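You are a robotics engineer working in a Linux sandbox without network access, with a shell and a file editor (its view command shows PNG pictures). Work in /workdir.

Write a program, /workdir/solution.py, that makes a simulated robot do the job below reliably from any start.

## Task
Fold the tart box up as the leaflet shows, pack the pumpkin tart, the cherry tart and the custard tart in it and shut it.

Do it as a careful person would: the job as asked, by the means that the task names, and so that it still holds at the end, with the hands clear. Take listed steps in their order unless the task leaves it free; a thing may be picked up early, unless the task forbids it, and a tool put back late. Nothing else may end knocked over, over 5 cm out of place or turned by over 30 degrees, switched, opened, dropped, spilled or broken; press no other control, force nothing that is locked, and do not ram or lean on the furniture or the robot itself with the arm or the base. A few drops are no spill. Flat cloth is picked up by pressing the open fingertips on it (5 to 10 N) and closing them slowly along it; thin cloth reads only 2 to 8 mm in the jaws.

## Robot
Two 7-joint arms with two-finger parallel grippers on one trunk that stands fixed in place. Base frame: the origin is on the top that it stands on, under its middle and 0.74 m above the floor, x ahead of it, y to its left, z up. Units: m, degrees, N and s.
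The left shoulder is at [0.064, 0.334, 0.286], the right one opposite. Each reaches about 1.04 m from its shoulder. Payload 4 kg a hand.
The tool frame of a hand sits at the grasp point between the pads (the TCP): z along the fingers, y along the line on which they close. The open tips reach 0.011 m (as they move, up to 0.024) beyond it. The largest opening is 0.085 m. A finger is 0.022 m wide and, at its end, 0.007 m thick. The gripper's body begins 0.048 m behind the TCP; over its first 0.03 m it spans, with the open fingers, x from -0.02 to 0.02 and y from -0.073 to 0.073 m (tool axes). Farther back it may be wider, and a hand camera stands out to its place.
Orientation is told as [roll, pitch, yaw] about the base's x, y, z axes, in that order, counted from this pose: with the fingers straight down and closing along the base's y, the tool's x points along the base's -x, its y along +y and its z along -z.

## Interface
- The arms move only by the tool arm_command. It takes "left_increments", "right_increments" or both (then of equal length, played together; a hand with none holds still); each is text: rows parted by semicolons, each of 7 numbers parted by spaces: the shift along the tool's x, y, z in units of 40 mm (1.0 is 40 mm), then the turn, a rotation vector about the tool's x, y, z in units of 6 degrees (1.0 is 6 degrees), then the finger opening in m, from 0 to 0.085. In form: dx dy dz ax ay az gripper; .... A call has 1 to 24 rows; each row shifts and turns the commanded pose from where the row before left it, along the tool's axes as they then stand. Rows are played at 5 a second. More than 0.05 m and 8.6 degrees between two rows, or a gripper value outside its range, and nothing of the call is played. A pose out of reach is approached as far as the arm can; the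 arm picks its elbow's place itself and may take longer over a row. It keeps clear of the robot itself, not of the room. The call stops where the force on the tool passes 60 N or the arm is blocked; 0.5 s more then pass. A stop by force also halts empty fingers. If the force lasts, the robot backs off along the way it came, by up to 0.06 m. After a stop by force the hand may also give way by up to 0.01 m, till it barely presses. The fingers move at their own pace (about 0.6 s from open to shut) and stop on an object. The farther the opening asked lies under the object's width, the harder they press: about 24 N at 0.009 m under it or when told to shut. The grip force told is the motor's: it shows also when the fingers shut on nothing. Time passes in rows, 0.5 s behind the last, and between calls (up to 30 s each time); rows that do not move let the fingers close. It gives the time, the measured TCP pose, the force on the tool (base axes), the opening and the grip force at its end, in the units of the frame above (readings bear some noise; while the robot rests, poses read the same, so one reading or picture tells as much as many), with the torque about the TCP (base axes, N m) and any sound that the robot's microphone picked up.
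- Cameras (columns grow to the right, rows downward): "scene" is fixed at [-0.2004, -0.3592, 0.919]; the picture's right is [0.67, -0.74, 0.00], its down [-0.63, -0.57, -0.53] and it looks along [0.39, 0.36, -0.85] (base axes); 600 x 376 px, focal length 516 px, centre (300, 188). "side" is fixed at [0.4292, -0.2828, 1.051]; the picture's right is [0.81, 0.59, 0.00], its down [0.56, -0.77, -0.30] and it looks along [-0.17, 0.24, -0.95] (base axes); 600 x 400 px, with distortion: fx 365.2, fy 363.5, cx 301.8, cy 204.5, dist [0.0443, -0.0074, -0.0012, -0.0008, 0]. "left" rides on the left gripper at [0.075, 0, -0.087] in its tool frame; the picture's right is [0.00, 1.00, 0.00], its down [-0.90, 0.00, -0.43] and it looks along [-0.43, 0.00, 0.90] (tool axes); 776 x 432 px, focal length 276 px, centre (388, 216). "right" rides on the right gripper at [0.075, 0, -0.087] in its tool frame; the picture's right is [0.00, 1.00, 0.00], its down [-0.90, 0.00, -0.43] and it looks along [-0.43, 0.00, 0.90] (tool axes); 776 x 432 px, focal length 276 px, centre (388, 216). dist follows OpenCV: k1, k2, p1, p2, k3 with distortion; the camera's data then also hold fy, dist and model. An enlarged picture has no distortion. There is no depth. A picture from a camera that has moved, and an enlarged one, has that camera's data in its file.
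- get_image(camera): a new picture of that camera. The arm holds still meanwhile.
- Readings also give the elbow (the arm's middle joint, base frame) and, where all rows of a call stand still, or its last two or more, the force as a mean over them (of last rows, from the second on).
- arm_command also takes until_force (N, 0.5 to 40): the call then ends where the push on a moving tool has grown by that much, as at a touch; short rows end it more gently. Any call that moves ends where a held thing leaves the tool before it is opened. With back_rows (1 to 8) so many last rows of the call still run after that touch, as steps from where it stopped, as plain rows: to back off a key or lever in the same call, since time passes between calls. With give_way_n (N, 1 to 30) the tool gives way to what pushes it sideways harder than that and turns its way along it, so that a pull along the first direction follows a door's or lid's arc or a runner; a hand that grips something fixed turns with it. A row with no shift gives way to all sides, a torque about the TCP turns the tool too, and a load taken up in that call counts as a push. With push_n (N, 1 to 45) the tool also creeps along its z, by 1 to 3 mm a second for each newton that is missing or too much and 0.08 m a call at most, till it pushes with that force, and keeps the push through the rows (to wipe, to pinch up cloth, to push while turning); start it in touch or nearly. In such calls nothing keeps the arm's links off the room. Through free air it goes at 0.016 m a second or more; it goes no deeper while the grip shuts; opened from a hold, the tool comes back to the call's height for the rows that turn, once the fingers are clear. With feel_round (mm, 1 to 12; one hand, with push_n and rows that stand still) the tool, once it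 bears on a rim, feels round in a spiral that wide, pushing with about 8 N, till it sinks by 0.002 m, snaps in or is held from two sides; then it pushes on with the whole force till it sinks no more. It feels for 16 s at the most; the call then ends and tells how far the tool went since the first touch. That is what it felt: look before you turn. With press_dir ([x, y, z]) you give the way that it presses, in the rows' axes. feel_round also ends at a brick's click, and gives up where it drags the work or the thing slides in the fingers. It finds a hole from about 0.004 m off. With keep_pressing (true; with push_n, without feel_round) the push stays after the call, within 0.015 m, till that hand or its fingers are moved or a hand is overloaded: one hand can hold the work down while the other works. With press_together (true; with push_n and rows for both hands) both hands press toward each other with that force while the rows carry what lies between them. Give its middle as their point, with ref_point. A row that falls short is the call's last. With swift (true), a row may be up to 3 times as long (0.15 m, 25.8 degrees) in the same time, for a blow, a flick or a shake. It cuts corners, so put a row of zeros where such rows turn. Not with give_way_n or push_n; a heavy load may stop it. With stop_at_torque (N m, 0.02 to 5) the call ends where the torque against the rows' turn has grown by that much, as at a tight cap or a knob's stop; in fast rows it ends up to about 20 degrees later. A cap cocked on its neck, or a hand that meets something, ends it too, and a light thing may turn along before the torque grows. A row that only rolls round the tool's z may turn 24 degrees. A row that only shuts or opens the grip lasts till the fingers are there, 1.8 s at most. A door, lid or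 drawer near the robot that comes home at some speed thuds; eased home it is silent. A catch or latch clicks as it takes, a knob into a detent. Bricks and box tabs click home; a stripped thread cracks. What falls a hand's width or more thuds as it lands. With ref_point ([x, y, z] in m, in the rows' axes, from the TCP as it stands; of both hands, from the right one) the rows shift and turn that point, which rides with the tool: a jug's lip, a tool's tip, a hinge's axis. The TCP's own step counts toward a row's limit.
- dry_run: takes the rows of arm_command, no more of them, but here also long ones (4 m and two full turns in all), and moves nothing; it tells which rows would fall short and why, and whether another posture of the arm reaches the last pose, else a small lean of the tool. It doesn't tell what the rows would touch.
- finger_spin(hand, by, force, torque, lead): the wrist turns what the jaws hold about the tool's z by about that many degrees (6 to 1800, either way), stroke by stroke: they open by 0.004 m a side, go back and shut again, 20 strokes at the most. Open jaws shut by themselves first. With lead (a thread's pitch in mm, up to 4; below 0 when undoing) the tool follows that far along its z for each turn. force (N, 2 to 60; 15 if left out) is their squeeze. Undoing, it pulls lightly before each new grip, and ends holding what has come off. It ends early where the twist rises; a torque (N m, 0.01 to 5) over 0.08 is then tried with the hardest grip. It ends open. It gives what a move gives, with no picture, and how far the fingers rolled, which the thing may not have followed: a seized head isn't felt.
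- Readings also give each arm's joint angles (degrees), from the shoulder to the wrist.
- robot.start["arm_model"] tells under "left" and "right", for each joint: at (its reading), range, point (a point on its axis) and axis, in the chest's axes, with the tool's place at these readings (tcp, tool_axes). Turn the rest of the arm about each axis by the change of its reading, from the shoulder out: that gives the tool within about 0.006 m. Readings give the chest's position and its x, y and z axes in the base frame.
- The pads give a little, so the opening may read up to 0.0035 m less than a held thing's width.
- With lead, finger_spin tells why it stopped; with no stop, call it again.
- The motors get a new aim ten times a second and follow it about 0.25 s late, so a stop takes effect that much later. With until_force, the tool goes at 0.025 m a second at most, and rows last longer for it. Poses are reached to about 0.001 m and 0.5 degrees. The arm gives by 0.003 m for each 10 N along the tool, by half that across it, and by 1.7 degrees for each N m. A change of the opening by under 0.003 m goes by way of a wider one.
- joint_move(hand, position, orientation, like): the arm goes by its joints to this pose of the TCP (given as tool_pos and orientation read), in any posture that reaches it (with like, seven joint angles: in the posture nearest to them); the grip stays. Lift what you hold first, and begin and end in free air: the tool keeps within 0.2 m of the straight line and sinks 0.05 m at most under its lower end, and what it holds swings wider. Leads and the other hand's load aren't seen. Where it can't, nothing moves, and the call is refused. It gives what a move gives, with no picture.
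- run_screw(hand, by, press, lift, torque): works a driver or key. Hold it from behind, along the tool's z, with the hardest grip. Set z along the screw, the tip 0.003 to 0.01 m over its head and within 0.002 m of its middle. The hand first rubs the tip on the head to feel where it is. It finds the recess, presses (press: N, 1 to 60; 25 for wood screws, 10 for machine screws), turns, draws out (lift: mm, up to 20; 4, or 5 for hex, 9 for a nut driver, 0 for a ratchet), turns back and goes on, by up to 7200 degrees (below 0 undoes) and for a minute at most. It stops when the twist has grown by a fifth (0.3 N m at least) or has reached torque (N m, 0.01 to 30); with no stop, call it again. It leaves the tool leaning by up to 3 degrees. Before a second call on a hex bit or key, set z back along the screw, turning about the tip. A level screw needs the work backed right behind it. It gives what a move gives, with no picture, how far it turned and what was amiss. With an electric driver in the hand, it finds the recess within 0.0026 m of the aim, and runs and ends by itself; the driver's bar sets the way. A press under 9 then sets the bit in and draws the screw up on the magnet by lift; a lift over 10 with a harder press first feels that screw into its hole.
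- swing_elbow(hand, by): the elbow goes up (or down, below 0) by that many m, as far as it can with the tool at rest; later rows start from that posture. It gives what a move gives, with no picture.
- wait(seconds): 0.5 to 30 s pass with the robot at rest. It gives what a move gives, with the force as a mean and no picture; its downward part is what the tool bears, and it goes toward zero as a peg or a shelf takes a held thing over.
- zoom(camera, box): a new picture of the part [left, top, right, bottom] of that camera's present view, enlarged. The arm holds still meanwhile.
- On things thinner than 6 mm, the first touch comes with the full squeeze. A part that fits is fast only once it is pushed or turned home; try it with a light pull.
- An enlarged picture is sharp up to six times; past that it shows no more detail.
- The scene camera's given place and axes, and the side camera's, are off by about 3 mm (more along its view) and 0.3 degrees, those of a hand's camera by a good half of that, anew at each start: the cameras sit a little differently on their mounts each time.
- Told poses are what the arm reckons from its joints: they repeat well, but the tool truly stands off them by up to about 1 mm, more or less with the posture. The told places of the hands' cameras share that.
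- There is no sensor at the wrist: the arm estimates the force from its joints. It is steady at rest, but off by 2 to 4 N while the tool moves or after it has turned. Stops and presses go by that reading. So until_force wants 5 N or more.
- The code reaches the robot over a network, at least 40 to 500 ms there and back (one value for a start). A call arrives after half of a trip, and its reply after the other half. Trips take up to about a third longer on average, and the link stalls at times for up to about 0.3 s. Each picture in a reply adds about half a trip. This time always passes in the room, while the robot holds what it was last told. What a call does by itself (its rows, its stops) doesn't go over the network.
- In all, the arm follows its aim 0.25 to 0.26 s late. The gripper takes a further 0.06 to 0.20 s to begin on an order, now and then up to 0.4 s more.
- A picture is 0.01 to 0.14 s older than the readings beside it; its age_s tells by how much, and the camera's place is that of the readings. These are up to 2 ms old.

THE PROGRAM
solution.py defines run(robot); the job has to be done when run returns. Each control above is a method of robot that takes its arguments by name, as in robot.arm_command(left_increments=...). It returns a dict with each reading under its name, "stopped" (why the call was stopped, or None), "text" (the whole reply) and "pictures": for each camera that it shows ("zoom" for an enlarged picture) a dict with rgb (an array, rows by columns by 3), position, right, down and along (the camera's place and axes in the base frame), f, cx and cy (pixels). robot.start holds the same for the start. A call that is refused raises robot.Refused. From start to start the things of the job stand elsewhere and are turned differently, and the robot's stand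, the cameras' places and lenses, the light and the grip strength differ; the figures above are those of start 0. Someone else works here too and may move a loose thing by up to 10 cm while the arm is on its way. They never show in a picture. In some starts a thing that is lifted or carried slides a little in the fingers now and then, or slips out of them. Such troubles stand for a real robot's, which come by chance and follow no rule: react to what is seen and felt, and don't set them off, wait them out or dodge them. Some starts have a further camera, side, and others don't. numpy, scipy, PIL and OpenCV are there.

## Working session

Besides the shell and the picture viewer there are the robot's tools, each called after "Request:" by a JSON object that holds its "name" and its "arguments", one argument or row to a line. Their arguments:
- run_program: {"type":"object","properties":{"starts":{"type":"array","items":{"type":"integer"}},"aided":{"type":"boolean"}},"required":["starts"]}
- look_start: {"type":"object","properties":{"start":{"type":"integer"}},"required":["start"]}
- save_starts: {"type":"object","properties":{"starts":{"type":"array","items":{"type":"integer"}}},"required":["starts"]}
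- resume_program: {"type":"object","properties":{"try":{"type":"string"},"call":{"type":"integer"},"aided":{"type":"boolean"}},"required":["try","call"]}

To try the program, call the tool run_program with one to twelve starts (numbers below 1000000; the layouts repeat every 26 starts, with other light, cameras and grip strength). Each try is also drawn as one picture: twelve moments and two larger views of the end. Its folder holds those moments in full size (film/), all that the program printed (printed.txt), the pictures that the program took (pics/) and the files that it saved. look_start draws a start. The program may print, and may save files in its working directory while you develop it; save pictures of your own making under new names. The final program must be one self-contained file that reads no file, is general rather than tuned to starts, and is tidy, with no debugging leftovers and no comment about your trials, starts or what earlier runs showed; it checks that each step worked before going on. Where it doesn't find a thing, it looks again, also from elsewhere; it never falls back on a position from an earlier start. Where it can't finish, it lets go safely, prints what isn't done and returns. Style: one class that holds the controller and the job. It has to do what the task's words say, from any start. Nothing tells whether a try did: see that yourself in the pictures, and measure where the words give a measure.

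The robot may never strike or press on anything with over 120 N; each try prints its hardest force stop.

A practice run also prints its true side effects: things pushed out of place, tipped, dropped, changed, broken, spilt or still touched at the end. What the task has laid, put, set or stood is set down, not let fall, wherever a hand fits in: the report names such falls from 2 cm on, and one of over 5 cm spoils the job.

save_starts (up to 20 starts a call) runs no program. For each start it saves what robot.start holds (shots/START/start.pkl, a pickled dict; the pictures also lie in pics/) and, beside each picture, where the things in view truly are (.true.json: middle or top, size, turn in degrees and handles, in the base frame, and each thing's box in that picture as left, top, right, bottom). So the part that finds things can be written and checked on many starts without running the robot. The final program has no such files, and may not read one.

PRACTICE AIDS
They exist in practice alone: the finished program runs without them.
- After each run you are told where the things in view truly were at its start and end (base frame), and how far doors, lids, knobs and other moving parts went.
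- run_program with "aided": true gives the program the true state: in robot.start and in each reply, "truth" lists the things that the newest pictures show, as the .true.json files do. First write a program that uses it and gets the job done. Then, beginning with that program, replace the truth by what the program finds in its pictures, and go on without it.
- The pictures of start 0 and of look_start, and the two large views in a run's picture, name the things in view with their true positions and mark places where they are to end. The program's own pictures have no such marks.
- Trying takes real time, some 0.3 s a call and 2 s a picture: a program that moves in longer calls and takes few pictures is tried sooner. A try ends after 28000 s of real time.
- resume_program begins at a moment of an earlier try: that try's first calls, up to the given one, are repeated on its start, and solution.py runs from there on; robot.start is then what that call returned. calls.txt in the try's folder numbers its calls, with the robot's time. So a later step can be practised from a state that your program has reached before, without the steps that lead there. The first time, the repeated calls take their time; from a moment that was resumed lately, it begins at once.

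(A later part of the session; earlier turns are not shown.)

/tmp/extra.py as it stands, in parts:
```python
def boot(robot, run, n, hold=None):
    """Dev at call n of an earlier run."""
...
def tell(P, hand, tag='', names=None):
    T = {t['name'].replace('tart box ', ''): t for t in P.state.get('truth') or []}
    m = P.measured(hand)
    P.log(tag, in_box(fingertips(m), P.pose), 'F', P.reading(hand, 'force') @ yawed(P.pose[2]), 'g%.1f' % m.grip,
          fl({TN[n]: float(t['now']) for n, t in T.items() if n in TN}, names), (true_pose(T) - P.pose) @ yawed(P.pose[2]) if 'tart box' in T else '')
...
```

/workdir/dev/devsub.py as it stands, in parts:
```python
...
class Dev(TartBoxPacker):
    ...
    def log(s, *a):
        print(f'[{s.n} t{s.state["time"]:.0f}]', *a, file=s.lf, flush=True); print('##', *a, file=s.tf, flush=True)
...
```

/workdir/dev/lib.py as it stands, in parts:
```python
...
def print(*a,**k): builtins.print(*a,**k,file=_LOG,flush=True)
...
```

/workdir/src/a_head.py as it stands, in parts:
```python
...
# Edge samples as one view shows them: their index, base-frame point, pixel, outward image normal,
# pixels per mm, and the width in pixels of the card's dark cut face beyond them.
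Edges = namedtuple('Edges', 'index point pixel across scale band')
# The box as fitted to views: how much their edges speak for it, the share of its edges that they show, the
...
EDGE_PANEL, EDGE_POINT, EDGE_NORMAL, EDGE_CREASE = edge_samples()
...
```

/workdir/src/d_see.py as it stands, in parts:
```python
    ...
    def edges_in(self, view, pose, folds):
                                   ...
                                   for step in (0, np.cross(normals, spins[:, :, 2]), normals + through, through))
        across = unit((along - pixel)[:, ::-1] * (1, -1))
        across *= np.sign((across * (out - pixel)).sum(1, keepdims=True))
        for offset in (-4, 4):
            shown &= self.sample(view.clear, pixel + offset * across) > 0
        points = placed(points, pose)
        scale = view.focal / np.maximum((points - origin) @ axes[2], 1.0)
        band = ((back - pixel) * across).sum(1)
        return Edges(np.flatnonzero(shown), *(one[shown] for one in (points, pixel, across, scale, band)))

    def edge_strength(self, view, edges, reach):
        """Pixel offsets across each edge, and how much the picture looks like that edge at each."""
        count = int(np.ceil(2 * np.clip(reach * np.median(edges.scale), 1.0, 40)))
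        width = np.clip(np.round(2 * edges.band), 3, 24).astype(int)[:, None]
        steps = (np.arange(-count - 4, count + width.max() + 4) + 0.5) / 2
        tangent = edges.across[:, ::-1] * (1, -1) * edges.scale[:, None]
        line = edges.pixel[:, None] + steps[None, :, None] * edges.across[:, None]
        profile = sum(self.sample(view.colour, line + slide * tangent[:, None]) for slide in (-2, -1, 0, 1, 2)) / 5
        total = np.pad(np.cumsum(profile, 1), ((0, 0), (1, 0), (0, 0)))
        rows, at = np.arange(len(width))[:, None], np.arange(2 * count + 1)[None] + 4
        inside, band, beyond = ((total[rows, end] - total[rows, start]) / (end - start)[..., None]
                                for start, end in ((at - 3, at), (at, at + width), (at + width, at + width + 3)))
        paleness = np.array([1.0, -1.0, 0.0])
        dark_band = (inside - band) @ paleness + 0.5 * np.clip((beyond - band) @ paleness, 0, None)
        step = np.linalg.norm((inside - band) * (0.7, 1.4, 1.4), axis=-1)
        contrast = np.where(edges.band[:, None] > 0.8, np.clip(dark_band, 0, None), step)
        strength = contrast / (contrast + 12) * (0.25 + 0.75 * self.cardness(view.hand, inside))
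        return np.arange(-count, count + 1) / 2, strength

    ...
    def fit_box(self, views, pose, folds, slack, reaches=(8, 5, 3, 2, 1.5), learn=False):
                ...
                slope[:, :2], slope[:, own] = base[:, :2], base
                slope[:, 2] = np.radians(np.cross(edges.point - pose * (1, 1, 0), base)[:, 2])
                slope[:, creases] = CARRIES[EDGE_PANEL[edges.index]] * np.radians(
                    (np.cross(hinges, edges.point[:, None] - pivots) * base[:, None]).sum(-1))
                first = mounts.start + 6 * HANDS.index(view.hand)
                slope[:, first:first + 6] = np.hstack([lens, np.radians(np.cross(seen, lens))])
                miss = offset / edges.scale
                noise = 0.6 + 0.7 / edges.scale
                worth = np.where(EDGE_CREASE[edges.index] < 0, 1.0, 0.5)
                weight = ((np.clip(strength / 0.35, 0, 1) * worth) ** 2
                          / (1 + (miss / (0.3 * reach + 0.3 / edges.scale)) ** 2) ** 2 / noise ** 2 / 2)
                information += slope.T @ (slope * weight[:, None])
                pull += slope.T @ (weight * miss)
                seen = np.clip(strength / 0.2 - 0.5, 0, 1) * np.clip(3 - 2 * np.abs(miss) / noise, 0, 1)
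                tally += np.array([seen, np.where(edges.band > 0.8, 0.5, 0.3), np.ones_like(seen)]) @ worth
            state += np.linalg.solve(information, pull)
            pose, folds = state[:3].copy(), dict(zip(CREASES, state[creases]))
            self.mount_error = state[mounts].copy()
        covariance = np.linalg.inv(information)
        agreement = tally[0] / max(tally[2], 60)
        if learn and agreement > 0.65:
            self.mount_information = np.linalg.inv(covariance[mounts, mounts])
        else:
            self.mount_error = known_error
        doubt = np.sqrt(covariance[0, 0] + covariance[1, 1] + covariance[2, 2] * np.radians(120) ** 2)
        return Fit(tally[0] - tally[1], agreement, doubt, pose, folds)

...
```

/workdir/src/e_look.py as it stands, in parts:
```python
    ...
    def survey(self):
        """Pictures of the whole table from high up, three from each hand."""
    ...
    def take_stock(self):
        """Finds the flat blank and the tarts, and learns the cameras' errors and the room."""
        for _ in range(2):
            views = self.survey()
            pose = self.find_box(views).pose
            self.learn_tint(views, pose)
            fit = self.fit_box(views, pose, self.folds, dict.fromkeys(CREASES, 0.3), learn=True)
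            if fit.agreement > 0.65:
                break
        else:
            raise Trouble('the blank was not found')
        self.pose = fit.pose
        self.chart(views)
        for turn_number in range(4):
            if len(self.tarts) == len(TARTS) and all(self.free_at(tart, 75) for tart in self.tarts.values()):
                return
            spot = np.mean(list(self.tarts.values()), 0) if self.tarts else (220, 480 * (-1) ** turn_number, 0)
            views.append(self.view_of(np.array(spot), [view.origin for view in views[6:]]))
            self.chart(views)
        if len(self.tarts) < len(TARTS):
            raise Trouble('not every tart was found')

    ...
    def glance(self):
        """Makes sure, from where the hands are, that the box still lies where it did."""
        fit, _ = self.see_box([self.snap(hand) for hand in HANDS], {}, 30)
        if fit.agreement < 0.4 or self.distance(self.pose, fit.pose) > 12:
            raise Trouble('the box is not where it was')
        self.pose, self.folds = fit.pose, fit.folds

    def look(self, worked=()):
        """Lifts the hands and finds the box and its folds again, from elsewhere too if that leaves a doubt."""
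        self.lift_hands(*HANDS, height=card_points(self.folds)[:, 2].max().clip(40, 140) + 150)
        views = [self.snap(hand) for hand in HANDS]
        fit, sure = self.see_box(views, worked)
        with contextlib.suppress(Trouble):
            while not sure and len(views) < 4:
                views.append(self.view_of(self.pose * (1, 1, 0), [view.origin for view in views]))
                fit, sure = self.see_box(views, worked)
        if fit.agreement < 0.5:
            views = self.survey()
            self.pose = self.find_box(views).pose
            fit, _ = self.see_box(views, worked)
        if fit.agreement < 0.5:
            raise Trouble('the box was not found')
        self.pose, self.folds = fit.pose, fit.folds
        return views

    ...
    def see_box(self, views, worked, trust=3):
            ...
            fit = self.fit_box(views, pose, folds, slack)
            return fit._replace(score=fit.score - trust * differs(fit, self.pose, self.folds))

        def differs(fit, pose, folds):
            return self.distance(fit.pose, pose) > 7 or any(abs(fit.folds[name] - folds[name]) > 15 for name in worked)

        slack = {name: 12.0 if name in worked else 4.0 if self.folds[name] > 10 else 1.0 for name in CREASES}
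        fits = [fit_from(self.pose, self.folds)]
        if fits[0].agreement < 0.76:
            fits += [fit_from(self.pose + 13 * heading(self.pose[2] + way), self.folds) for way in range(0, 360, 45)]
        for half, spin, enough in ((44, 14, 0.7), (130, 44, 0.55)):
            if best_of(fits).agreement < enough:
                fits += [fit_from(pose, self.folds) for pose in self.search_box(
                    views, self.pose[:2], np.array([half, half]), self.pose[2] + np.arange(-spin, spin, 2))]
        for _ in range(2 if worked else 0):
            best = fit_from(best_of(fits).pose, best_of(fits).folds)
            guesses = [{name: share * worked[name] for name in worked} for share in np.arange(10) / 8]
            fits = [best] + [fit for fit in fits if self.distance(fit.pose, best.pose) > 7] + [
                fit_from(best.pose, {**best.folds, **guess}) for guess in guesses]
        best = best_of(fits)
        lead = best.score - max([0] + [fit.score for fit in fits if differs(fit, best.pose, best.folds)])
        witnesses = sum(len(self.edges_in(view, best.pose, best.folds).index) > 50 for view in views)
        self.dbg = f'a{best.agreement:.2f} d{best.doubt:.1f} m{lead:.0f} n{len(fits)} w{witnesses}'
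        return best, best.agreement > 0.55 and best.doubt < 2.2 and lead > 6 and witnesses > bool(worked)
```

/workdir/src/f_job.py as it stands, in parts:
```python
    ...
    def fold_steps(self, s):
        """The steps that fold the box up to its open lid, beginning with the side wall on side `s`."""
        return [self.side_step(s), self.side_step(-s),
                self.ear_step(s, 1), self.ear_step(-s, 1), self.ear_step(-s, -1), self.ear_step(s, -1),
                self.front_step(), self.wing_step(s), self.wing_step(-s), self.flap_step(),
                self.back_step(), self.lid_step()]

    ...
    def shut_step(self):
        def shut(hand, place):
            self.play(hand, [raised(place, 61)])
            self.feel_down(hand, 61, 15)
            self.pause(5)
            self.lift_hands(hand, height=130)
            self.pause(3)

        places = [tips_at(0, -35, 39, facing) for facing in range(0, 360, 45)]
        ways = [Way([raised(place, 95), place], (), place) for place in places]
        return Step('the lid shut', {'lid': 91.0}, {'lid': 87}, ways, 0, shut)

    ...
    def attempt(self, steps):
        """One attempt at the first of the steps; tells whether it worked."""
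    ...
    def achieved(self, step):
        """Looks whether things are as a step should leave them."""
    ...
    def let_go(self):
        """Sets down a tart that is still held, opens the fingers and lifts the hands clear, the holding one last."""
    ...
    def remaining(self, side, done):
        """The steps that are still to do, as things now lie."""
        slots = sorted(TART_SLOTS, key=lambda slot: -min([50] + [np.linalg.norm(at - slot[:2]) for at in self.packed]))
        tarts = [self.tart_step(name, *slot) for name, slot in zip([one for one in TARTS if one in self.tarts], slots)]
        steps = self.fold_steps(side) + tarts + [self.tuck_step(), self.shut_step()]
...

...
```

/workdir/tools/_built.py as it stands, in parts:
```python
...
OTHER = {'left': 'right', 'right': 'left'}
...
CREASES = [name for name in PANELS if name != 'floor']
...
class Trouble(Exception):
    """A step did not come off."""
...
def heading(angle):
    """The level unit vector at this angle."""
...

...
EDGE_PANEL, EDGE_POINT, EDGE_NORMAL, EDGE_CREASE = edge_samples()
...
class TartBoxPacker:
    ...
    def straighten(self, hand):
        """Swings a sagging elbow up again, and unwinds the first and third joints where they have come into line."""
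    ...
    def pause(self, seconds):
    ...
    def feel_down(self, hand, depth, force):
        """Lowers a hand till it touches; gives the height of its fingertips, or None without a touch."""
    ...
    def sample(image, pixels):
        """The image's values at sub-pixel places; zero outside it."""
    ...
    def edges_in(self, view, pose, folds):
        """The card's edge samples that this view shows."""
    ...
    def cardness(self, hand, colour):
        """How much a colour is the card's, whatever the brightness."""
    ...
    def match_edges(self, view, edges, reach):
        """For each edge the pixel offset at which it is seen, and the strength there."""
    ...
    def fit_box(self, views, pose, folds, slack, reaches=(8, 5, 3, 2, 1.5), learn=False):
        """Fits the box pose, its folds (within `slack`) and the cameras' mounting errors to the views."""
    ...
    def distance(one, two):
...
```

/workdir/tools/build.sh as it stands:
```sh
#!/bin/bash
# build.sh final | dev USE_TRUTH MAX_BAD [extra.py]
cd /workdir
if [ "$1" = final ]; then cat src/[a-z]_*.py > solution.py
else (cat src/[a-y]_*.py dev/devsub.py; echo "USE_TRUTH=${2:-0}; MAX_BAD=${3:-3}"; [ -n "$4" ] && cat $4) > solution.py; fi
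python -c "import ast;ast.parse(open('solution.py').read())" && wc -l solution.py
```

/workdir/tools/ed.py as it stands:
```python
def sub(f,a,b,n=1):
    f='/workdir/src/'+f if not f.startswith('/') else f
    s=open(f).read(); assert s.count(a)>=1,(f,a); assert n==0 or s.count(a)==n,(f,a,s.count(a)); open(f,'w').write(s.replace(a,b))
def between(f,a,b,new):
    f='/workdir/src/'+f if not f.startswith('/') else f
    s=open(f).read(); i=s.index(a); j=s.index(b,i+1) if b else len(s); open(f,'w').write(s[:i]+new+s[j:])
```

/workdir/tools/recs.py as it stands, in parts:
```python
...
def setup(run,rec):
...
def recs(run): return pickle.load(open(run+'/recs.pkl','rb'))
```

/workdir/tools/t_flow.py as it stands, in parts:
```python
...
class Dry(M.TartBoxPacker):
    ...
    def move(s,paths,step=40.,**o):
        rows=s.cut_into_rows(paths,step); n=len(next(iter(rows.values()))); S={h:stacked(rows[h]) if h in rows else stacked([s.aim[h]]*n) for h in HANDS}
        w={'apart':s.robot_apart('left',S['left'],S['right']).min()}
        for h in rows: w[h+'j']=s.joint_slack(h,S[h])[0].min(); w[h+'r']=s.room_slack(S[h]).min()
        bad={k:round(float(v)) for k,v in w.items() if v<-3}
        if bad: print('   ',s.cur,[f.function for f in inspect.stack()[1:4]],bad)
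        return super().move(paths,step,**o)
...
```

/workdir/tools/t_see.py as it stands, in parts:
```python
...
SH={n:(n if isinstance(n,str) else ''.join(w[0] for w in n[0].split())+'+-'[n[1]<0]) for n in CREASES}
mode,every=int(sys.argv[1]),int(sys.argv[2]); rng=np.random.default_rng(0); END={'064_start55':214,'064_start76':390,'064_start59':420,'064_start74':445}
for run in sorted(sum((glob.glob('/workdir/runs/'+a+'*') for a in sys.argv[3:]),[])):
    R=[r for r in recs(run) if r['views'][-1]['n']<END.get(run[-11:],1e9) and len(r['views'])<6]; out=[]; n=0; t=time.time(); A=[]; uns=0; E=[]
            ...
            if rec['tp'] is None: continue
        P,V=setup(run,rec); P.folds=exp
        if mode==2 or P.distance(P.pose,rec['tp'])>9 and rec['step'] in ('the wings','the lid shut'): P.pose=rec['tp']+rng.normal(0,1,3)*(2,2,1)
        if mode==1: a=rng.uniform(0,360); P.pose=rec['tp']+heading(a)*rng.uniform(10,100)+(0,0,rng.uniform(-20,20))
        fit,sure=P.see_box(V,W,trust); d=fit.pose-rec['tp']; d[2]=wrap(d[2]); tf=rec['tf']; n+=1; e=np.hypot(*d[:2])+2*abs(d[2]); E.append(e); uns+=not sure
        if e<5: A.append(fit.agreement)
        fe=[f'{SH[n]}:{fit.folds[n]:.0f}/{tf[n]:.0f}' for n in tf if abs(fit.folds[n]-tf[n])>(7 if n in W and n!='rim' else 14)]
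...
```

```bash
cd /workdir/tools; sed -i "s/if bad: print/if bad and 'tart' not in s.cur: print/" t_flow.py; (nohup python t_see.py 0 3 064 > /tmp/see0.log 2>&1 &); sleep 8; python - <<'E'
from ed import *
sub('a_head.py',"""# pixels per mm, and the width in pixels of the card's dark cut face beyond them.
Edges = namedtuple('Edges', 'index point pixel across scale band')""","""# pixels per mm, the width in pixels of the card's cut face beyond them, and how plainly that kind of edge shows.
Edges = namedtuple('Edges', 'index point pixel across scale band worth')""")
sub('d_see.py',"""        return Edges(np.flatnonzero(shown), *(one[shown] for one in (points, pixel, across, scale, band)))""",
"""        worth = np.where(EDGE_CREASE < 0, 1.0, np.where(inner_face, 0.4 * np.minimum(bend / 85, 1) ** 2, 0.6))
        return Edges(np.flatnonzero(shown), *(one[shown] for one in (points, pixel, across, scale, band, worth)))""")
sub('d_see.py',"""                worth = np.where(EDGE_CREASE[edges.index] < 0, 1.0, 0.5)
                weight = ((np.clip(strength / 0.35, 0, 1) * worth) ** 2""","""                weight = ((np.clip(strength / 0.35, 0, 1) * edges.worth) ** 2""")
sub('d_see.py',"np.ones_like(seen)]) @ worth","np.ones_like(seen)]) @ edges.worth")
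sub('d_see.py',"""        step = np.linalg.norm((inside - band) * (0.7, 1.4, 1.4), axis=-1)
        contrast = np.where(edges.band[:, None] > 0.8, np.clip(dark_band, 0, None), step)""","""        step, outline = np.linalg.norm(np.array([inside - band, band - beyond]) * (0.7, 1.4, 1.4), axis=-1)
        contrast = np.where(edges.band[:, None] > 0.8, np.maximum(dark_band, 0.5 * outline), step)""")
E
python t_see.py 0 3 064 > /tmp/see1.log 2>&1; cut -c1-420 /tmp/see0.log; echo; cut -c1-420 /tmp/see1.log
```

```text
53 n24 uns10 e1.5 a[0.44 0.46 0.62] 52s 179:right front * SURE e1 a0.79 d0.9 m9 n11 w2 fe+:98/88 | 308:back wall SURE e1 a0.56 d1.1 m65 n13 w2 flap:122/103 | 333:lid* uns e3 a0.51 d1.5 m74 n22 w2  | 347:pumpkin tart uns e2 a0.45 d1.7 m22 n15 w2  | 362:pumpkin tart uns e2 a0.44 d0.8 m120 n17 w4  | 400:pumpkin tart uns e2 a0.49 d0.8 m182 n17 w4  | 450:custard tart uns e1 a0.46 d1.0 m106 n16 w3  10
55 n9 uns0 e0.5 a[0.83 0.86 0.92] 7s  0
58 n19 uns0 e0.7 a[0.59 0.67 0.82] 9s 287:flap SURE e0 a0.72 d1.5 m82 n9 w2 flap:70/103 1
59 n20 uns3 e1.1 a[0.44 0.52 0.7 ] 20s 361:lid* uns e2 a0.49 d1.5 m58 n21 w2  | 383:pumpkin tart uns e1 a0.44 d1.5 m32 n17 w2 s+:108/89 | 403:pumpkin tart uns e1 a0.52 d1.8 m56 n15 w1  3
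60 n20 uns0 e0.9 a[0.67 0.69 0.83] 15s  0
74 n21 uns1 e0.8 a[0.66 0.7  0.82] 13s 425:lid shut uns e6 a0.66 d2.2 m24 n13 w1  | 441:lid shut SURE e7 a0.88 d1.5 m67 n1 w1  2
76 n17 uns0 e1.0 a[0.67 0.74 0.82] 10s  0
77 n16 uns0 e0.7 a[0.65 0.72 0.84] 6s  0

53 n24 uns8 e1.4 a[0.46 0.5  0.63] 50s 179:right front * SURE e1 a0.80 d0.9 m9 n11 w2 fe+:98/88 | 308:back wall uns e1 a0.55 d1.2 m57 n17 w2 flap:122/103 | 333:lid* uns e3 a0.54 d1.4 m74 n22 w2  | 347:pumpkin tart uns e2 a0.50 d1.7 m28 n15 w2  | 362:pumpkin tart uns e2 a0.51 d0.8 m181 n17 w4  | 450:custard tart uns e1 a0.52 d0.9 m142 n16 w3  | 472:wings* uns e3 a0.46 d1.5 m26 n23 w2 w-:64/46 8
55 n9 uns0 e0.5 a[0.84 0.86 0.92] 8s  0
58 n19 uns0 e0.9 a[0.63 0.69 0.82] 8s 287:flap SURE e0 a0.75 d1.5 m73 n9 w2 flap:70/103 1
59 n20 uns1 e1.1 a[0.45 0.56 0.72] 18s 361:lid* SURE e2 a0.55 d1.6 m78 n19 w2 s+:103/89 | 383:pumpkin tart uns e1 a0.45 d1.6 m35 n17 w2 s+:108/89 2
60 n20 uns0 e0.9 a[0.69 0.71 0.84] 14s  0
74 n21 uns0 e0.8 a[0.71 0.72 0.82] 13s 425:lid shut SURE e6 a0.75 d2.0 m38 n9 w1  | 441:lid shut SURE e7 a0.89 d1.5 m77 n1 w1  2
76 n17 uns0 e1.0 a[0.67 0.77 0.82] 10s 135:right front * SURE e1 a0.89 d0.8 m8 n11 w2 fe+:99/89 1
77 n16 uns0 e0.6 a[0.69 0.74 0.85] 6s  0
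```

```bash
cd /workdir/tools; cat > /tmp/pr.py <<'E'
import sys; sys.path.insert(0,'/workdir/tools')
from recs import *
np.set_printoptions(precision=0)
for run,n in (('064_start53',490),('064_start59',383),('064_start60',397)):
    run='/workdir/runs/'+run; rec=min((r for r in recs(run) if r['tp'] is not None),key=lambda r:abs(r['views'][-1]['n']-n)); P,V=setup(run,rec); folds={**rec['folds'],**rec['tf']}
    fit=P.fit_box(V,rec['tp'],folds,dict.fromkeys(CREASES,1.5),(2,1.5)); print(run[-2:],P.card_tint['left'].round(2).tolist(),P.card_tint['right'].round(2).tolist())
    for v in V[:2]:
        e=P.edges_in(v,fit.pose,fit.folds)
        if len(e.index)<30: continue
        off,st=P.match_edges(v,e,1.5)
        for p in (1,2):
            m=(EDGE_PANEL[e.index]==p)&(EDGE_CREASE[e.index]<0)&(np.abs(EDGE_NORMAL[e.index,0])>.9)
            if m.sum()<5: continue
            pr=P.sample(v.colour,e.pixel[m][:,None]+np.arange(-3,6)[None,:,None]*e.across[m][:,None]).mean(0)
            print(' ',v.hand,p,m.sum(),'band %.1f sc %.2f off %.1f st %.2f card %.2f'%(e.band[m].mean(),e.scale[m].mean(),np.median(off[m]),st[m].mean(),P.cardness(v.hand,pr[2])),'L',pr[:,0],'a',pr[:,1],'b',pr[:,2])
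E
python /tmp/pr.py
```

```text
53 [0.029999999329447746, 0.17000000178813934] [0.05000000074505806, 0.18000000715255737]
  left 1 28 band 1.9 sc 0.61 off -0.5 st 0.13 card 0.09 L [48. 50. 53. 54. 63. 77. 84. 84. 83.] a [7. 7. 8. 7. 6. 5. 4. 4. 4.] b [22. 23. 23. 20. 16. 13. 11. 10. 10.]
  left 2 10 band 1.9 sc 0.63 off -0.6 st 0.40 card 0.54 L [64. 62. 56. 47. 43. 50. 61. 66. 67.] a [5. 5. 5. 6. 7. 6. 5. 4. 4.] b [18. 18. 18. 18. 17. 15. 13. 12. 12.]
  right 1 19 band 1.7 sc 0.58 off -0.4 st 0.16 card 0.06 L [54. 55. 57. 55. 62. 85. 89. 87. 87.] a [ 9. 10. 10. 10.  9.  7.  6.  6.  6.] b [25. 26. 26. 24. 19. 14. 12. 12. 12.]
59 [0.009999999776482582, 0.17000000178813934] [-0.019999999552965164, 0.1599999964237213]
  left 1 29 band 2.2 sc 0.78 off 0.2 st 0.13 card 0.13 L [26. 27. 28. 29. 27. 29. 35. 38. 38.] a [3. 3. 3. 4. 5. 6. 6. 6. 6.] b [14. 14. 15. 15. 15. 15. 15. 16. 16.]
  right 2 29 band 1.4 sc 0.61 off -0.7 st 0.10 card 0.04 L [36. 37. 38. 33. 38. 38. 39. 40. 40.] a [4. 4. 4. 4. 3. 1. 1. 0. 0.] b [19. 19. 19. 19. 16. 15. 14. 13. 14.]
60 [0.009999999776482582, 0.20000000298023224] [0.009999999776482582, 0.25999999046325684]
  right 1 29 band 3.3 sc 0.92 off -0.1 st 0.58 card 0.84 L [64. 65. 64. 54. 41. 35. 33. 31. 31.] a [ 0.  1.  3.  5.  7.  9. 10. 11. 11.] b [15. 16. 18. 21. 23. 24. 24. 24. 24.]
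  right 2 29 band 2.1 sc 0.74 off -0.1 st 0.18 card 0.25 L [36. 38. 39. 39. 40. 49. 61. 64. 64.] a [3. 3. 4. 5. 5. 4. 3. 2. 2.] b [19. 20. 21. 21. 20. 18. 16. 15. 15.]
```

```bash
cd /workdir/tools; python - <<'E'
from ed import *
between('d_see.py',"    def cardness(","    def match_edges",'''    def cardness(self, hand, colour):
        """How much a colour is the card's, whatever the brightness; in its own shade the card is yellower."""
        tint = colour[..., 1:] / (colour[..., :1] + 16) - self.card_tint[hand]
        tint -= np.clip(tint[..., 1:], 0, 0.16) * (0.35, 1)
        return np.exp(-((tint / (0.08, 0.12)) ** 2).sum(-1))

''')
E
(python t_see.py 1 5 064 > /tmp/see2.log 2>&1 &) ; python t_see.py 0 3 064 > /tmp/see1.log 2>&1; cut -c1-420 /tmp/see1.log; sleep 45; echo; cut -c1-420 /tmp/see2.log
```

```text
53 n24 uns0 e1.4 a[0.75 0.83 0.88] 26s 308:back wall SURE e1 a0.75 d1.1 m122 n9 w2 flap:123/103 | 333:lid* SURE e2 a0.81 d1.3 m140 n11 w2 flap:117/103 2
55 n9 uns0 e0.5 a[0.88 0.9  0.94] 8s  0
58 n19 uns0 e0.8 a[0.79 0.87 0.9 ] 5s 287:flap SURE e1 a0.79 d1.5 m81 n1 w2 flap:70/103 1
59 n20 uns0 e1.1 a[0.71 0.76 0.91] 10s 383:pumpkin tart SURE e2 a0.71 d1.3 m68 n9 w2 s+:104/89 1
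60 n20 uns0 e0.9 a[0.81 0.86 0.92] 12s  0
74 n21 uns0 e0.8 a[0.81 0.87 0.92] 10s 425:lid shut SURE e7 a0.84 d2.0 m48 n1 w1  | 441:lid shut SURE e7 a0.93 d1.5 m82 n1 w1  2
76 n17 uns0 e0.9 a[0.76 0.91 0.95] 9s  0
77 n16 uns0 e0.7 a[0.84 0.87 0.94] 5s  0

53 n15 uns0 e1.5 a[0.81 0.81 0.88] 34s 522:lid shut SURE e5 a0.81 d1.6 m41 n13 w2  1
55 n6 uns0 e0.6 a[0.89 0.89 0.93] 7s  0
58 n12 uns1 e0.7 a[0.75 0.83 0.92] 19s 292:flap SURE e1 a0.75 d1.5 m28 n13 w2 flap:71/103 1
59 n12 uns1 e1.0 a[0.48 0.69 0.9 ] 18s 352:lid uns e1 a0.48 d2.0 m-8 n17 w1  | 386:pumpkin tart SURE e2 a0.70 d1.0 m217 n17 w3 s+:103/89 2
60 n12 uns2 e0.8 a[0.84 0.85 0.92] 16s 296:flap uns e120 a0.11 d2.9 m-43 n17 w2  1
74 n13 uns3 e0.9 a[0.87 0.87 0.9 ] 17s 214:left wing uns e17 a0.40 d2.0 m-17 n14 w2  | 326:back wall* SURE e6 a0.81 d1.1 m172 n27 w2  | 441:lid shut uns e10 a0.65 d2.5 m13 n11 w1  3
76 n11 uns0 e0.9 a[0.71 0.86 0.94] 14s  0
```

```bash
cd /workdir/tools; cat > /tmp/fa.py <<'E'
import sys; sys.path.insert(0,'/workdir/tools')
from recs import *
rng=np.random.default_rng(0); A={}
for run in ('064_start53','064_start58','064_start60','064_start74','064_start77','064_start59'):
    run='/workdir/runs/'+run
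    for rec in recs(run)[::4]:
        if rec['tp'] is None or len(rec['views'])>2: continue
        P,V=setup(run,rec); folds={**rec['folds'],**rec['tf']}; slack={n:4.0 if folds[n]>10 else 1.0 for n in CREASES}
        st=0 if folds['front']<20 else 1 if folds['lid']<15 else 2 if folds['lid']<55 else 3
        for k in range(8):
            p=rec['tp']+heading(rng.uniform(0,360))*rng.uniform(10,60)*(1,1,0)+(0,0,rng.uniform(-8,8)*(k%2))
            f=P.fit_box(V,p,folds,slack); e=P.distance(f.pose,rec['tp'])
            A.setdefault((st,0 if e<7 else 1 if e<15 else 2),[]).append(f.agreement)
for k in sorted(A): print(k,len(A[k]),np.percentile(A[k],[0,10,50,90,100]))
E
(python /tmp/fa.py > /tmp/fa.log 2>&1 &); python - <<'E'
from ed import *
sub('/workdir/tools/t_see.py',"        P,V=setup(run,rec); P.folds=exp\n","""        P,V=setup(run,rec); P.folds=exp
        if mode==3 and i: P.folds={**carry,**{k:W[k] for k in W if exp[k]==W[k]}}
""")
sub('/workdir/tools/t_see.py',"        if e<5: A","        carry=fit.folds if trust==3 or not i and 0 else P.folds\n        if e<5: A")
E
python t_see.py 3 1 064_start53 064_start58 064_start59 064_start74 > /tmp/see1.log 2>&1; cut -c1-520 /tmp/see1.log; cat /tmp/fa.log
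```

```text
53 n72 uns1 e1.4 a[0.81 0.86 0.9 ] 63s  0
58 n57 uns2 e0.7 a[0.74 0.87 0.91] 38s 431:lid shut* SURE e4 a0.96 d1.1 m31 n11 w2 lid:100/91 1
59 n60 uns0 e1.0 a[0.57 0.79 0.9 ] 35s  0
74 n61 uns1 e0.9 a[0.82 0.86 0.92] 33s 146:right front * SURE e1 a0.95 d0.8 m6 n11 w2 fe+:99/89 | 437:lid shut* SURE e5 a0.95 d1.0 m14 n11 w2  | 441:lid shut SURE e5 a1.00 d1.5 m109 n1 w1  3
(0, 0) 1 [0.46 0.46 0.46 0.46 0.46]
(0, 1) 16 [0.15 0.25 0.34 0.59 0.62]
(0, 2) 311 [0.02 0.07 0.14 0.29 0.49]
(1, 0) 5 [0.45 0.46 0.64 0.73 0.79]
(1, 1) 12 [0.19 0.31 0.36 0.4  0.45]
(1, 2) 191 [0.04 0.07 0.14 0.27 0.46]
(2, 1) 7 [0.29 0.32 0.43 0.53 0.53]
(2, 2) 73 [0.07 0.13 0.22 0.37 0.46]
(3, 1) 4 [0.38 0.42 0.56 0.67 0.69]
(3, 2) 44 [0.1  0.13 0.32 0.54 0.72]
```

```bash
cd /workdir/tools; python - <<'E'
from ed import *
sub('e_look.py',"if fit.agreement < 0.4 or self","if fit.agreement < 0.45 or self")
sub('e_look.py',"""            raise Trouble('the box is not where it was')
        self.pose, self.folds = fit.pose, fit.folds""","""            raise Trouble('the box is not where it was')
        self.pose = fit.pose""")
sub('e_look.py',"""        if fit.agreement < 0.5:
            views = self.survey()""","""        if fit.agreement < 0.6:
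            views = self.survey()""")
sub('e_look.py',"""        if fit.agreement < 0.5:
            raise""","""        if fit.agreement < 0.55:
            raise""")
sub('e_look.py',"fits[0].agreement < 0.76","fits[0].agreement < 0.84")
sub('e_look.py',"((44, 14, 0.7), (130, 44, 0.55))","((44, 14, 0.78), (130, 44, 0.7))")
sub('e_look.py',"best.agreement > 0.55 and","best.agreement > 0.68 and")
sub('e_look.py',"if fit.agreement > 0.65:","if fit.agreement > 0.7:")
sub('d_see.py',"learn and agreement > 0.65","learn and agreement > 0.7")
sub('f_job.py',"""            self.feel_down(hand, 61, 15)
            self.pause(5)""","""            if (self.feel_down(hand, 61, 15) or 0) > 52:
                raise Trouble('the lid did not go down')
            self.pause(5)""")
sub('f_job.py',"{'lid': 87}","{'lid': 83}")
E
cat surv.py | head -20; cd ..; cat > dev/g3.py <<'E'
def run(robot):
    P = boot(robot, '064_start55', 199); hand = 'right'; P.holder = OTHER[hand]
    N = ['front', 'rim', 'inner', ('side', 1), ('front ear', 1), ('front ear', -1)]
    play = P.play; wide = [True]
    def played(hand, places, *a, **k):
        if wide and places[-1].grip == 35: places = [p._replace(grip=50, point=p.point + (0, 7.5, 0)) for p in places]
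        r = play(hand, places, *a, **k); tell(P, hand, '', N); return r
    P.play = played
    steps = P.remaining(1, [s.name for s in P.fold_steps(1)[:6]]); step = steps[0]
    try: step.method(hand, step.ways[2].detail)
    except Trouble as e: P.log('TROUBLE', e); P.let_go()
    wide.clear()
    try: P.log(P.achieved(step) or P.attempt(steps[:2]))
    except Trouble as e: P.log('TROUBLE', e); P.let_go(); P.achieved(step)
E
tools/res.sh 0 dev/g3.py; cd tools; (for r in 064_start53 064_start59 055_start51 064_start76 055_start33; do python surv.py $r; done > /tmp/surv.log 2>&1 &)
```

```text
from recs import *
import json
def survey_views(run,first=0):
    P=new(int(run.split('start')[-1])); fs=[f for f in sorted(glob.glob(run+'/pics/*.png')) if '/000' not in f][first:first+6]; V=[]
    for pair in (fs[0:2],fs[2:4],fs[4:6]):
        pics={}
        for f in pair:
            h='left' if 'left' in f else 'right'; j=json.load(open(f[:-3]+'json')); j=j.get('camera',j) if isinstance(j.get('camera'),dict) else j
            pics[h]=dict(j,rgb=np.array(Image.open(f).convert('RGB'))); r,d,a=(np.array(j[k]) for k in('right','down','along'))
            A=np.column_stack([unit(-.9*d-.43*a),r,unit(-.43*d+.9*a)]); p=np.array(j['position'])*1000-A@(75,0,-87)
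            P.state.update({h+'_tool_pos':p/1000,h+'_orientation':Rotation.from_matrix(A@FINGERS_DOWN).as_euler('xyz',True),h+'_grip_width':0.}); P.state[h+'_elbow']=P.arm_line(h,P.measured(h))[1]/1000
        V+=[P.to_view(h,pics[h]) for h in HANDS]
    return P,V
if __name__=='__main__':
    import sys
    for run in sorted(sum((glob.glob('/workdir/runs/'+a+'*') for a in sys.argv[1:]),[])):
        P,V=survey_views(run); F=[P.fit_box(V,p,P.folds,dict.fromkeys(CREASES,.5)) for p in P.search_box(V,(250,0),np.array([260,440]),np.arange(-180,180,2.5))]
        b=best_of(F); P.learn_tint(V,b.pose); c=P.fit_box(V,b.pose,P.folds,dict.fromkeys(CREASES,.3),learn=True)
        print(run[-8:],[f'{f.agreement:.2f}' for f in F],b.pose,'then %.2f'%c.agreement,P.card_tint)
1882 solution.py
```

Request:
{"name": "resume_program", "arguments": {
  "try": "064_start55",
  "call": 199,
  "aided": true
}}

```text
start 55: the program ran to its end; ended at 509 s after 39 calls; force stops 0; side effects: none; picture: runs/066_start55/film.png
truly, at the start (base frame, m): tart box middle [0.151, 0.157, 0.002], turned 126.0 degrees; pumpkin tart middle [0.247, -0.151, 0.019], turned -180.0 degrees; tart box inside top [0.15, 0.156, 0.003], turned 126.0 degrees; cherry tart middle [0.247, -0.237, 0.019], turned -180.0 degrees; custard tart middle [0.248, -0.323, 0.019], turned -180.0 degrees; tart board middle [0.247, -0.237, 0.005], turned -180.0 degrees; tart box left front ear middle [0.293, 0.131, 0.002], turned to -0.0 degrees (shut 90.0, open 0.0)
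truly, at the end (base frame, m): tart box middle [0.312, 0.102, 0.002], turned 16.0 degrees; pumpkin tart middle [0.247, -0.151, 0.019], turned -180.0 degrees; tart box inside top [0.311, 0.104, 0.003], turned 16.0 degrees; cherry tart middle [0.247, -0.237, 0.019], turned -180.0 degrees; custard tart middle [0.248, -0.323, 0.019], turned -180.0 degrees; tart box left back ear middle [0.233, 0.154, 0.022], turned to 93.9 degrees (shut 90.0, open 0.0); tart box right back ear middle [0.351, 0.188, 0.022], turned to 91.4 degrees (shut 90.0, open 0.0); tart box left side middle [0.23, 0.079, 0.022], turned to 88.6 degrees (shut 90.0, open 0.0); tart box back wall middle [0.285, 0.196, 0.002], turned to 0.0 degrees (shut 90.0, open 0.0); tart box wall top middle [0.332, 0.031, 0.043], turned to 82.1 degrees (shut 90.0, open 0.0); tart box right side middle [0.393, 0.125, 0.022], turned to 88.6 degrees (shut 90.0, open 0.0); tart box inner wall middle [0.331, 0.035, 0.023], turned to 96.8 degrees (shut 90.0, open 0.0); tart box front wall middle [0.332, 0.028, 0.022], turned to 89.3 degrees (shut 90.0, open 0.0); tart box left front ear middle [0.275, 0.015, 0.023], turned to 89.5 degrees (shut 90.0, open 0.0); tart box right front ear middle [0.388, 0.047, 0.023], turned to 89.5 degrees (shut 90.0, open 0.0); tart box lid middle [0.261, 0.284, 0.002], turned to -0.0 degrees (shut 90.0, open 0.0)
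truly, parts that move: tart box left front ear turns from 90 (shut) to 0 (open) degrees: -0 at the start, -0 to 96.4 on the way, 89.5 at the end; tart box left back ear turns from 90 (shut) to 0 (open) degrees: 93.9 at the start, 93.9 to 93.9 on the way, 93.9 at the end; tart box back wall turns from 90 (shut) to 0 (open) degrees: 0.3 at the start, 0 to 0.4 on the way, 0 at the end; tart box right back ear turns from 90 (shut) to 0 (open) degrees: 91.5 at the start, 91.4 to 91.5 on the way, 91.4 at the end; tart box left side turns from 90 (shut) to 0 (open) degrees: 82 at the start, 82 to 90.8 on the way, 88.6 at the end; tart box inner wall turns from 90 (shut) to 0 (open) degrees: -0 at the start, -0 to 108.4 on the way, 96.8 at the end; tart box wall top turns from 90 (shut) to 0 (open) degrees: -0 at the start, -0 to 98.3 on the way, 82.1 at the end; tart box right side turns from 90 (shut) to 0 (open) degrees: 80.7 at the start, 80.7 to 90.8 on the way, 88.6 at the end
```

```bash
cd /workdir; tail -n +7 runs/066_start55/log.txt | cut -c1-150; cut -c1-120 /tmp/surv.log
```

```text
[207 t452]  [ 10.1 -58.   27.9] F [-1.2 -1.3  8.6] g41.3 front=91 rim=95 inner=19 s+=90 fe+=95 fe-=95 [0.1 0.1 0. ]
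[208 t453]  [ 10.4 -53.2  18. ] F [-1.7 -2.8  8.8] g52.5 front=91 rim=98 inner=22 s+=91 fe+=94 fe-=94 [ 0.1 -0.1  0.2]
[209 t455]  [ 10.5 -53.7  10.1] F [-0.1 -2.7  9.2] g52.8 front=91 rim=98 inner=32 s+=91 fe+=93 fe-=93 [ 0.  -0.2  0.1]
[209 t455] TROUBLE the inner wall did not go down
[215 t462]   look mv[0.1 0.  0.1] err[-0.2  0.4  0. ] rim=-21 inner=28 a0.89 d0.8 m19 n11 w2  | true front=52 rim=55 inner=12 
[215 t462] STEP the front wall
[215 t462] plan 2 cost 1.4 moves 0 3s
[215 t462]   way right 2 16 slack 17
[219 t473]   look mv[ 0.2 -0.4 -0. ] err[-0.3  0.7  0.1] rim=-22 inner=28 a0.88 d1.3 m104 n1 w1   
[220 t476]  [-26.1  49.5  10.8] F [ 0.2 -0.1 -0.3] g0.0 front=52 rim=55 inner=12 s+=81 fe+=89 fe-=88 [ 0.1 -0.8 -0.1]
[224 t479]   look mv[ 0.3 -0.7 -0.1] err[-0.1  0.6  0. ] rim=-23 inner=27 a0.87 d1.5 m77 n1 w1   
[225 t482]  [   9.2 -181.4    6. ] F [-0.2  0.3  2.5] g0.0 front=52 rim=55 inner=12 s+=81 fe+=89 fe-=88 [-0.3 -0.5 -0.1]
[226 t485]  [  10.  -132.7   34.7] F [-0.9 -0.4  1.4] g0.0 front=52 rim=55 inner=12 s+=81 fe+=89 fe-=88 [-0.3 -0.6 -0. ]
[227 t488]  [  9.8 -61.1  45.8] F [-0.5 -0.9  6.6] g0.0 front=83 rim=73 inner=24 s+=84 fe+=98 fe-=94 [-0.3 -0.4 -0. ]
[228 t492]  [  9.8 -68.3  42.2] F [0.4 1.4 7.5] g40.3 front=76 rim=82 inner=26 s+=88 fe+=90 fe-=88 [-0.2 -0.3  0. ]
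[229 t493]  [  9.9 -57.8  26.3] F [ 1.7 -0.9  3.9] g39.9 front=91 rim=92 inner=25 s+=91 fe+=96 fe-=96 [-0.3 -0.4 -0.1]
[230 t495]  [ 10.8 -60.2  16.2] F [-1.6 -1.9  9.9] g35.7 front=91 rim=98 inner=34 s+=91 fe+=93 fe-=93 [-0.3 -0.3 -0.1]
[231 t496]  [ 10.8 -60.3   8. ] F [ 1.2 -0.3  8.3] g36.0 front=91 rim=98 inner=38 s+=91 fe+=93 fe-=93 [-0.3 -0.5 -0.1]
[232 t499]  [ 10.7 -73.8   5.8] F [ 3.2 -2.8  4.5] g9.1 front=90 rim=72 inner=108 s+=88 fe+=90 fe-=90 [-0.  -0.6 -0. ]
[234 t503]  [  9.1 -72.9  54.3] F [0.3 1.  2.7] g0.0 front=89 rim=78 inner=101 s+=88 fe+=90 fe-=90 [ 0.  -0.4 -0. ]
[235 t505] heard heard: click, click
[238 t507]   look mv[-1.5 -1.3 -0. ] err[-0.2  0.5 -0. ]  a0.90 d0.9 m56 n19 w2  | true front=89 rim=82 inner=97 
[238 t507] True
_start53 ['0.81', '0.09', '0.12', '0.14'] [ 124.65  177.3  -169.24] then 0.87 {'left': array([0.03, 0.17], dtype=float32
_start59 ['0.87', '0.26', '0.26', '0.25'] [ 113.83  179.46 -131.5 ] then 0.89 {'left': array([0.01, 0.17], dtype=float32
_start51 ['0.72', '0.39', '0.22', '0.25'] [207.78 102.07 -34.26] then 0.90 {'left': array([-0.01,  0.1 ], dtype=float32)
_start76 ['0.95', '0.37', '0.38', '0.63'] [ 152.11  198.86 -146.08] then 0.95 {'left': array([0.03, 0.21], dtype=float32
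_start33 ['0.82', '0.21', '0.23', '0.14'] [ 113.5   178.61 -131.54] then 0.94 {'left': array([0.05, 0.14], dtype=float32
```

```bash
cd /workdir
tools/build.sh dev 0 7; cat tools/brief3.py
```

```text
1846 solution.py
# brief3.py RUNGLOB: events and notable vision results only
import sys,glob,re
for d in sorted(sum((glob.glob('/workdir/runs/'+a+'*') for a in sys.argv[1:]),[])):
    out=[]; step=''; uns=0
    def add(x):
        global step
        out.append(step+x); step=''
    for l in open(d+'/log.txt'):
        l=l.rstrip().replace('array','').replace('the ',''); m=re.match(r'\[(\d+) t(\d+)\] (.*)',l)
        if not m: out.append(l[:160]); continue
        n,t,x=m.groups(); x=re.sub(r'\s+',' ',x).replace('[ ','[').replace(' ]',']').strip()
        if x.startswith('STEP'): step='|'+n+':'+''.join(w[:2] for w in x[5:].split())+' '
        elif x.startswith('look'):
            v=[[float(q) for q in g.split()] for g in re.findall(r'\[([^\]]*)\]',x)]; mag=lambda p:(p[0]**2+p[1]**2)**.5+2*abs(p[2]); a=float(re.search(r' a([\d.]+) ',x).group(1)); o=''
            if mag(v[0])>20: o+='MV%.0f'%mag(v[0])
            if len(v)>1 and mag(v[1])>4: o+='ERR%.0f'%mag(v[1])
            if a<.55: o+=f'a{a}'
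            fe=[f for f in x.split(']')[-1].split(' a')[0].split() if '=' in f and abs(float(f.split('=')[1]))>10]
            if fe and 'UNSURE' not in x: o+=','.join(fe[:3])
            uns+='UNSURE' in x
            if o: add(o+'@'+n)
        elif x.startswith('FAILED'): add('FAILED@'+n)
        elif x.startswith('END'): out.append(f'END t{t} uns{uns} '+x[x.index('real'):])
        elif x.startswith(('TROU','REFU','CRASH','gave','UNWI')): add(x[:80].replace('TROUBLE','T:')+'@'+n)
        elif x.startswith('heard') and 'click' not in x: add(x[6:40]+'@'+n)
    print('==',d.split('/')[-1],' '.join(out)[:1500])
```

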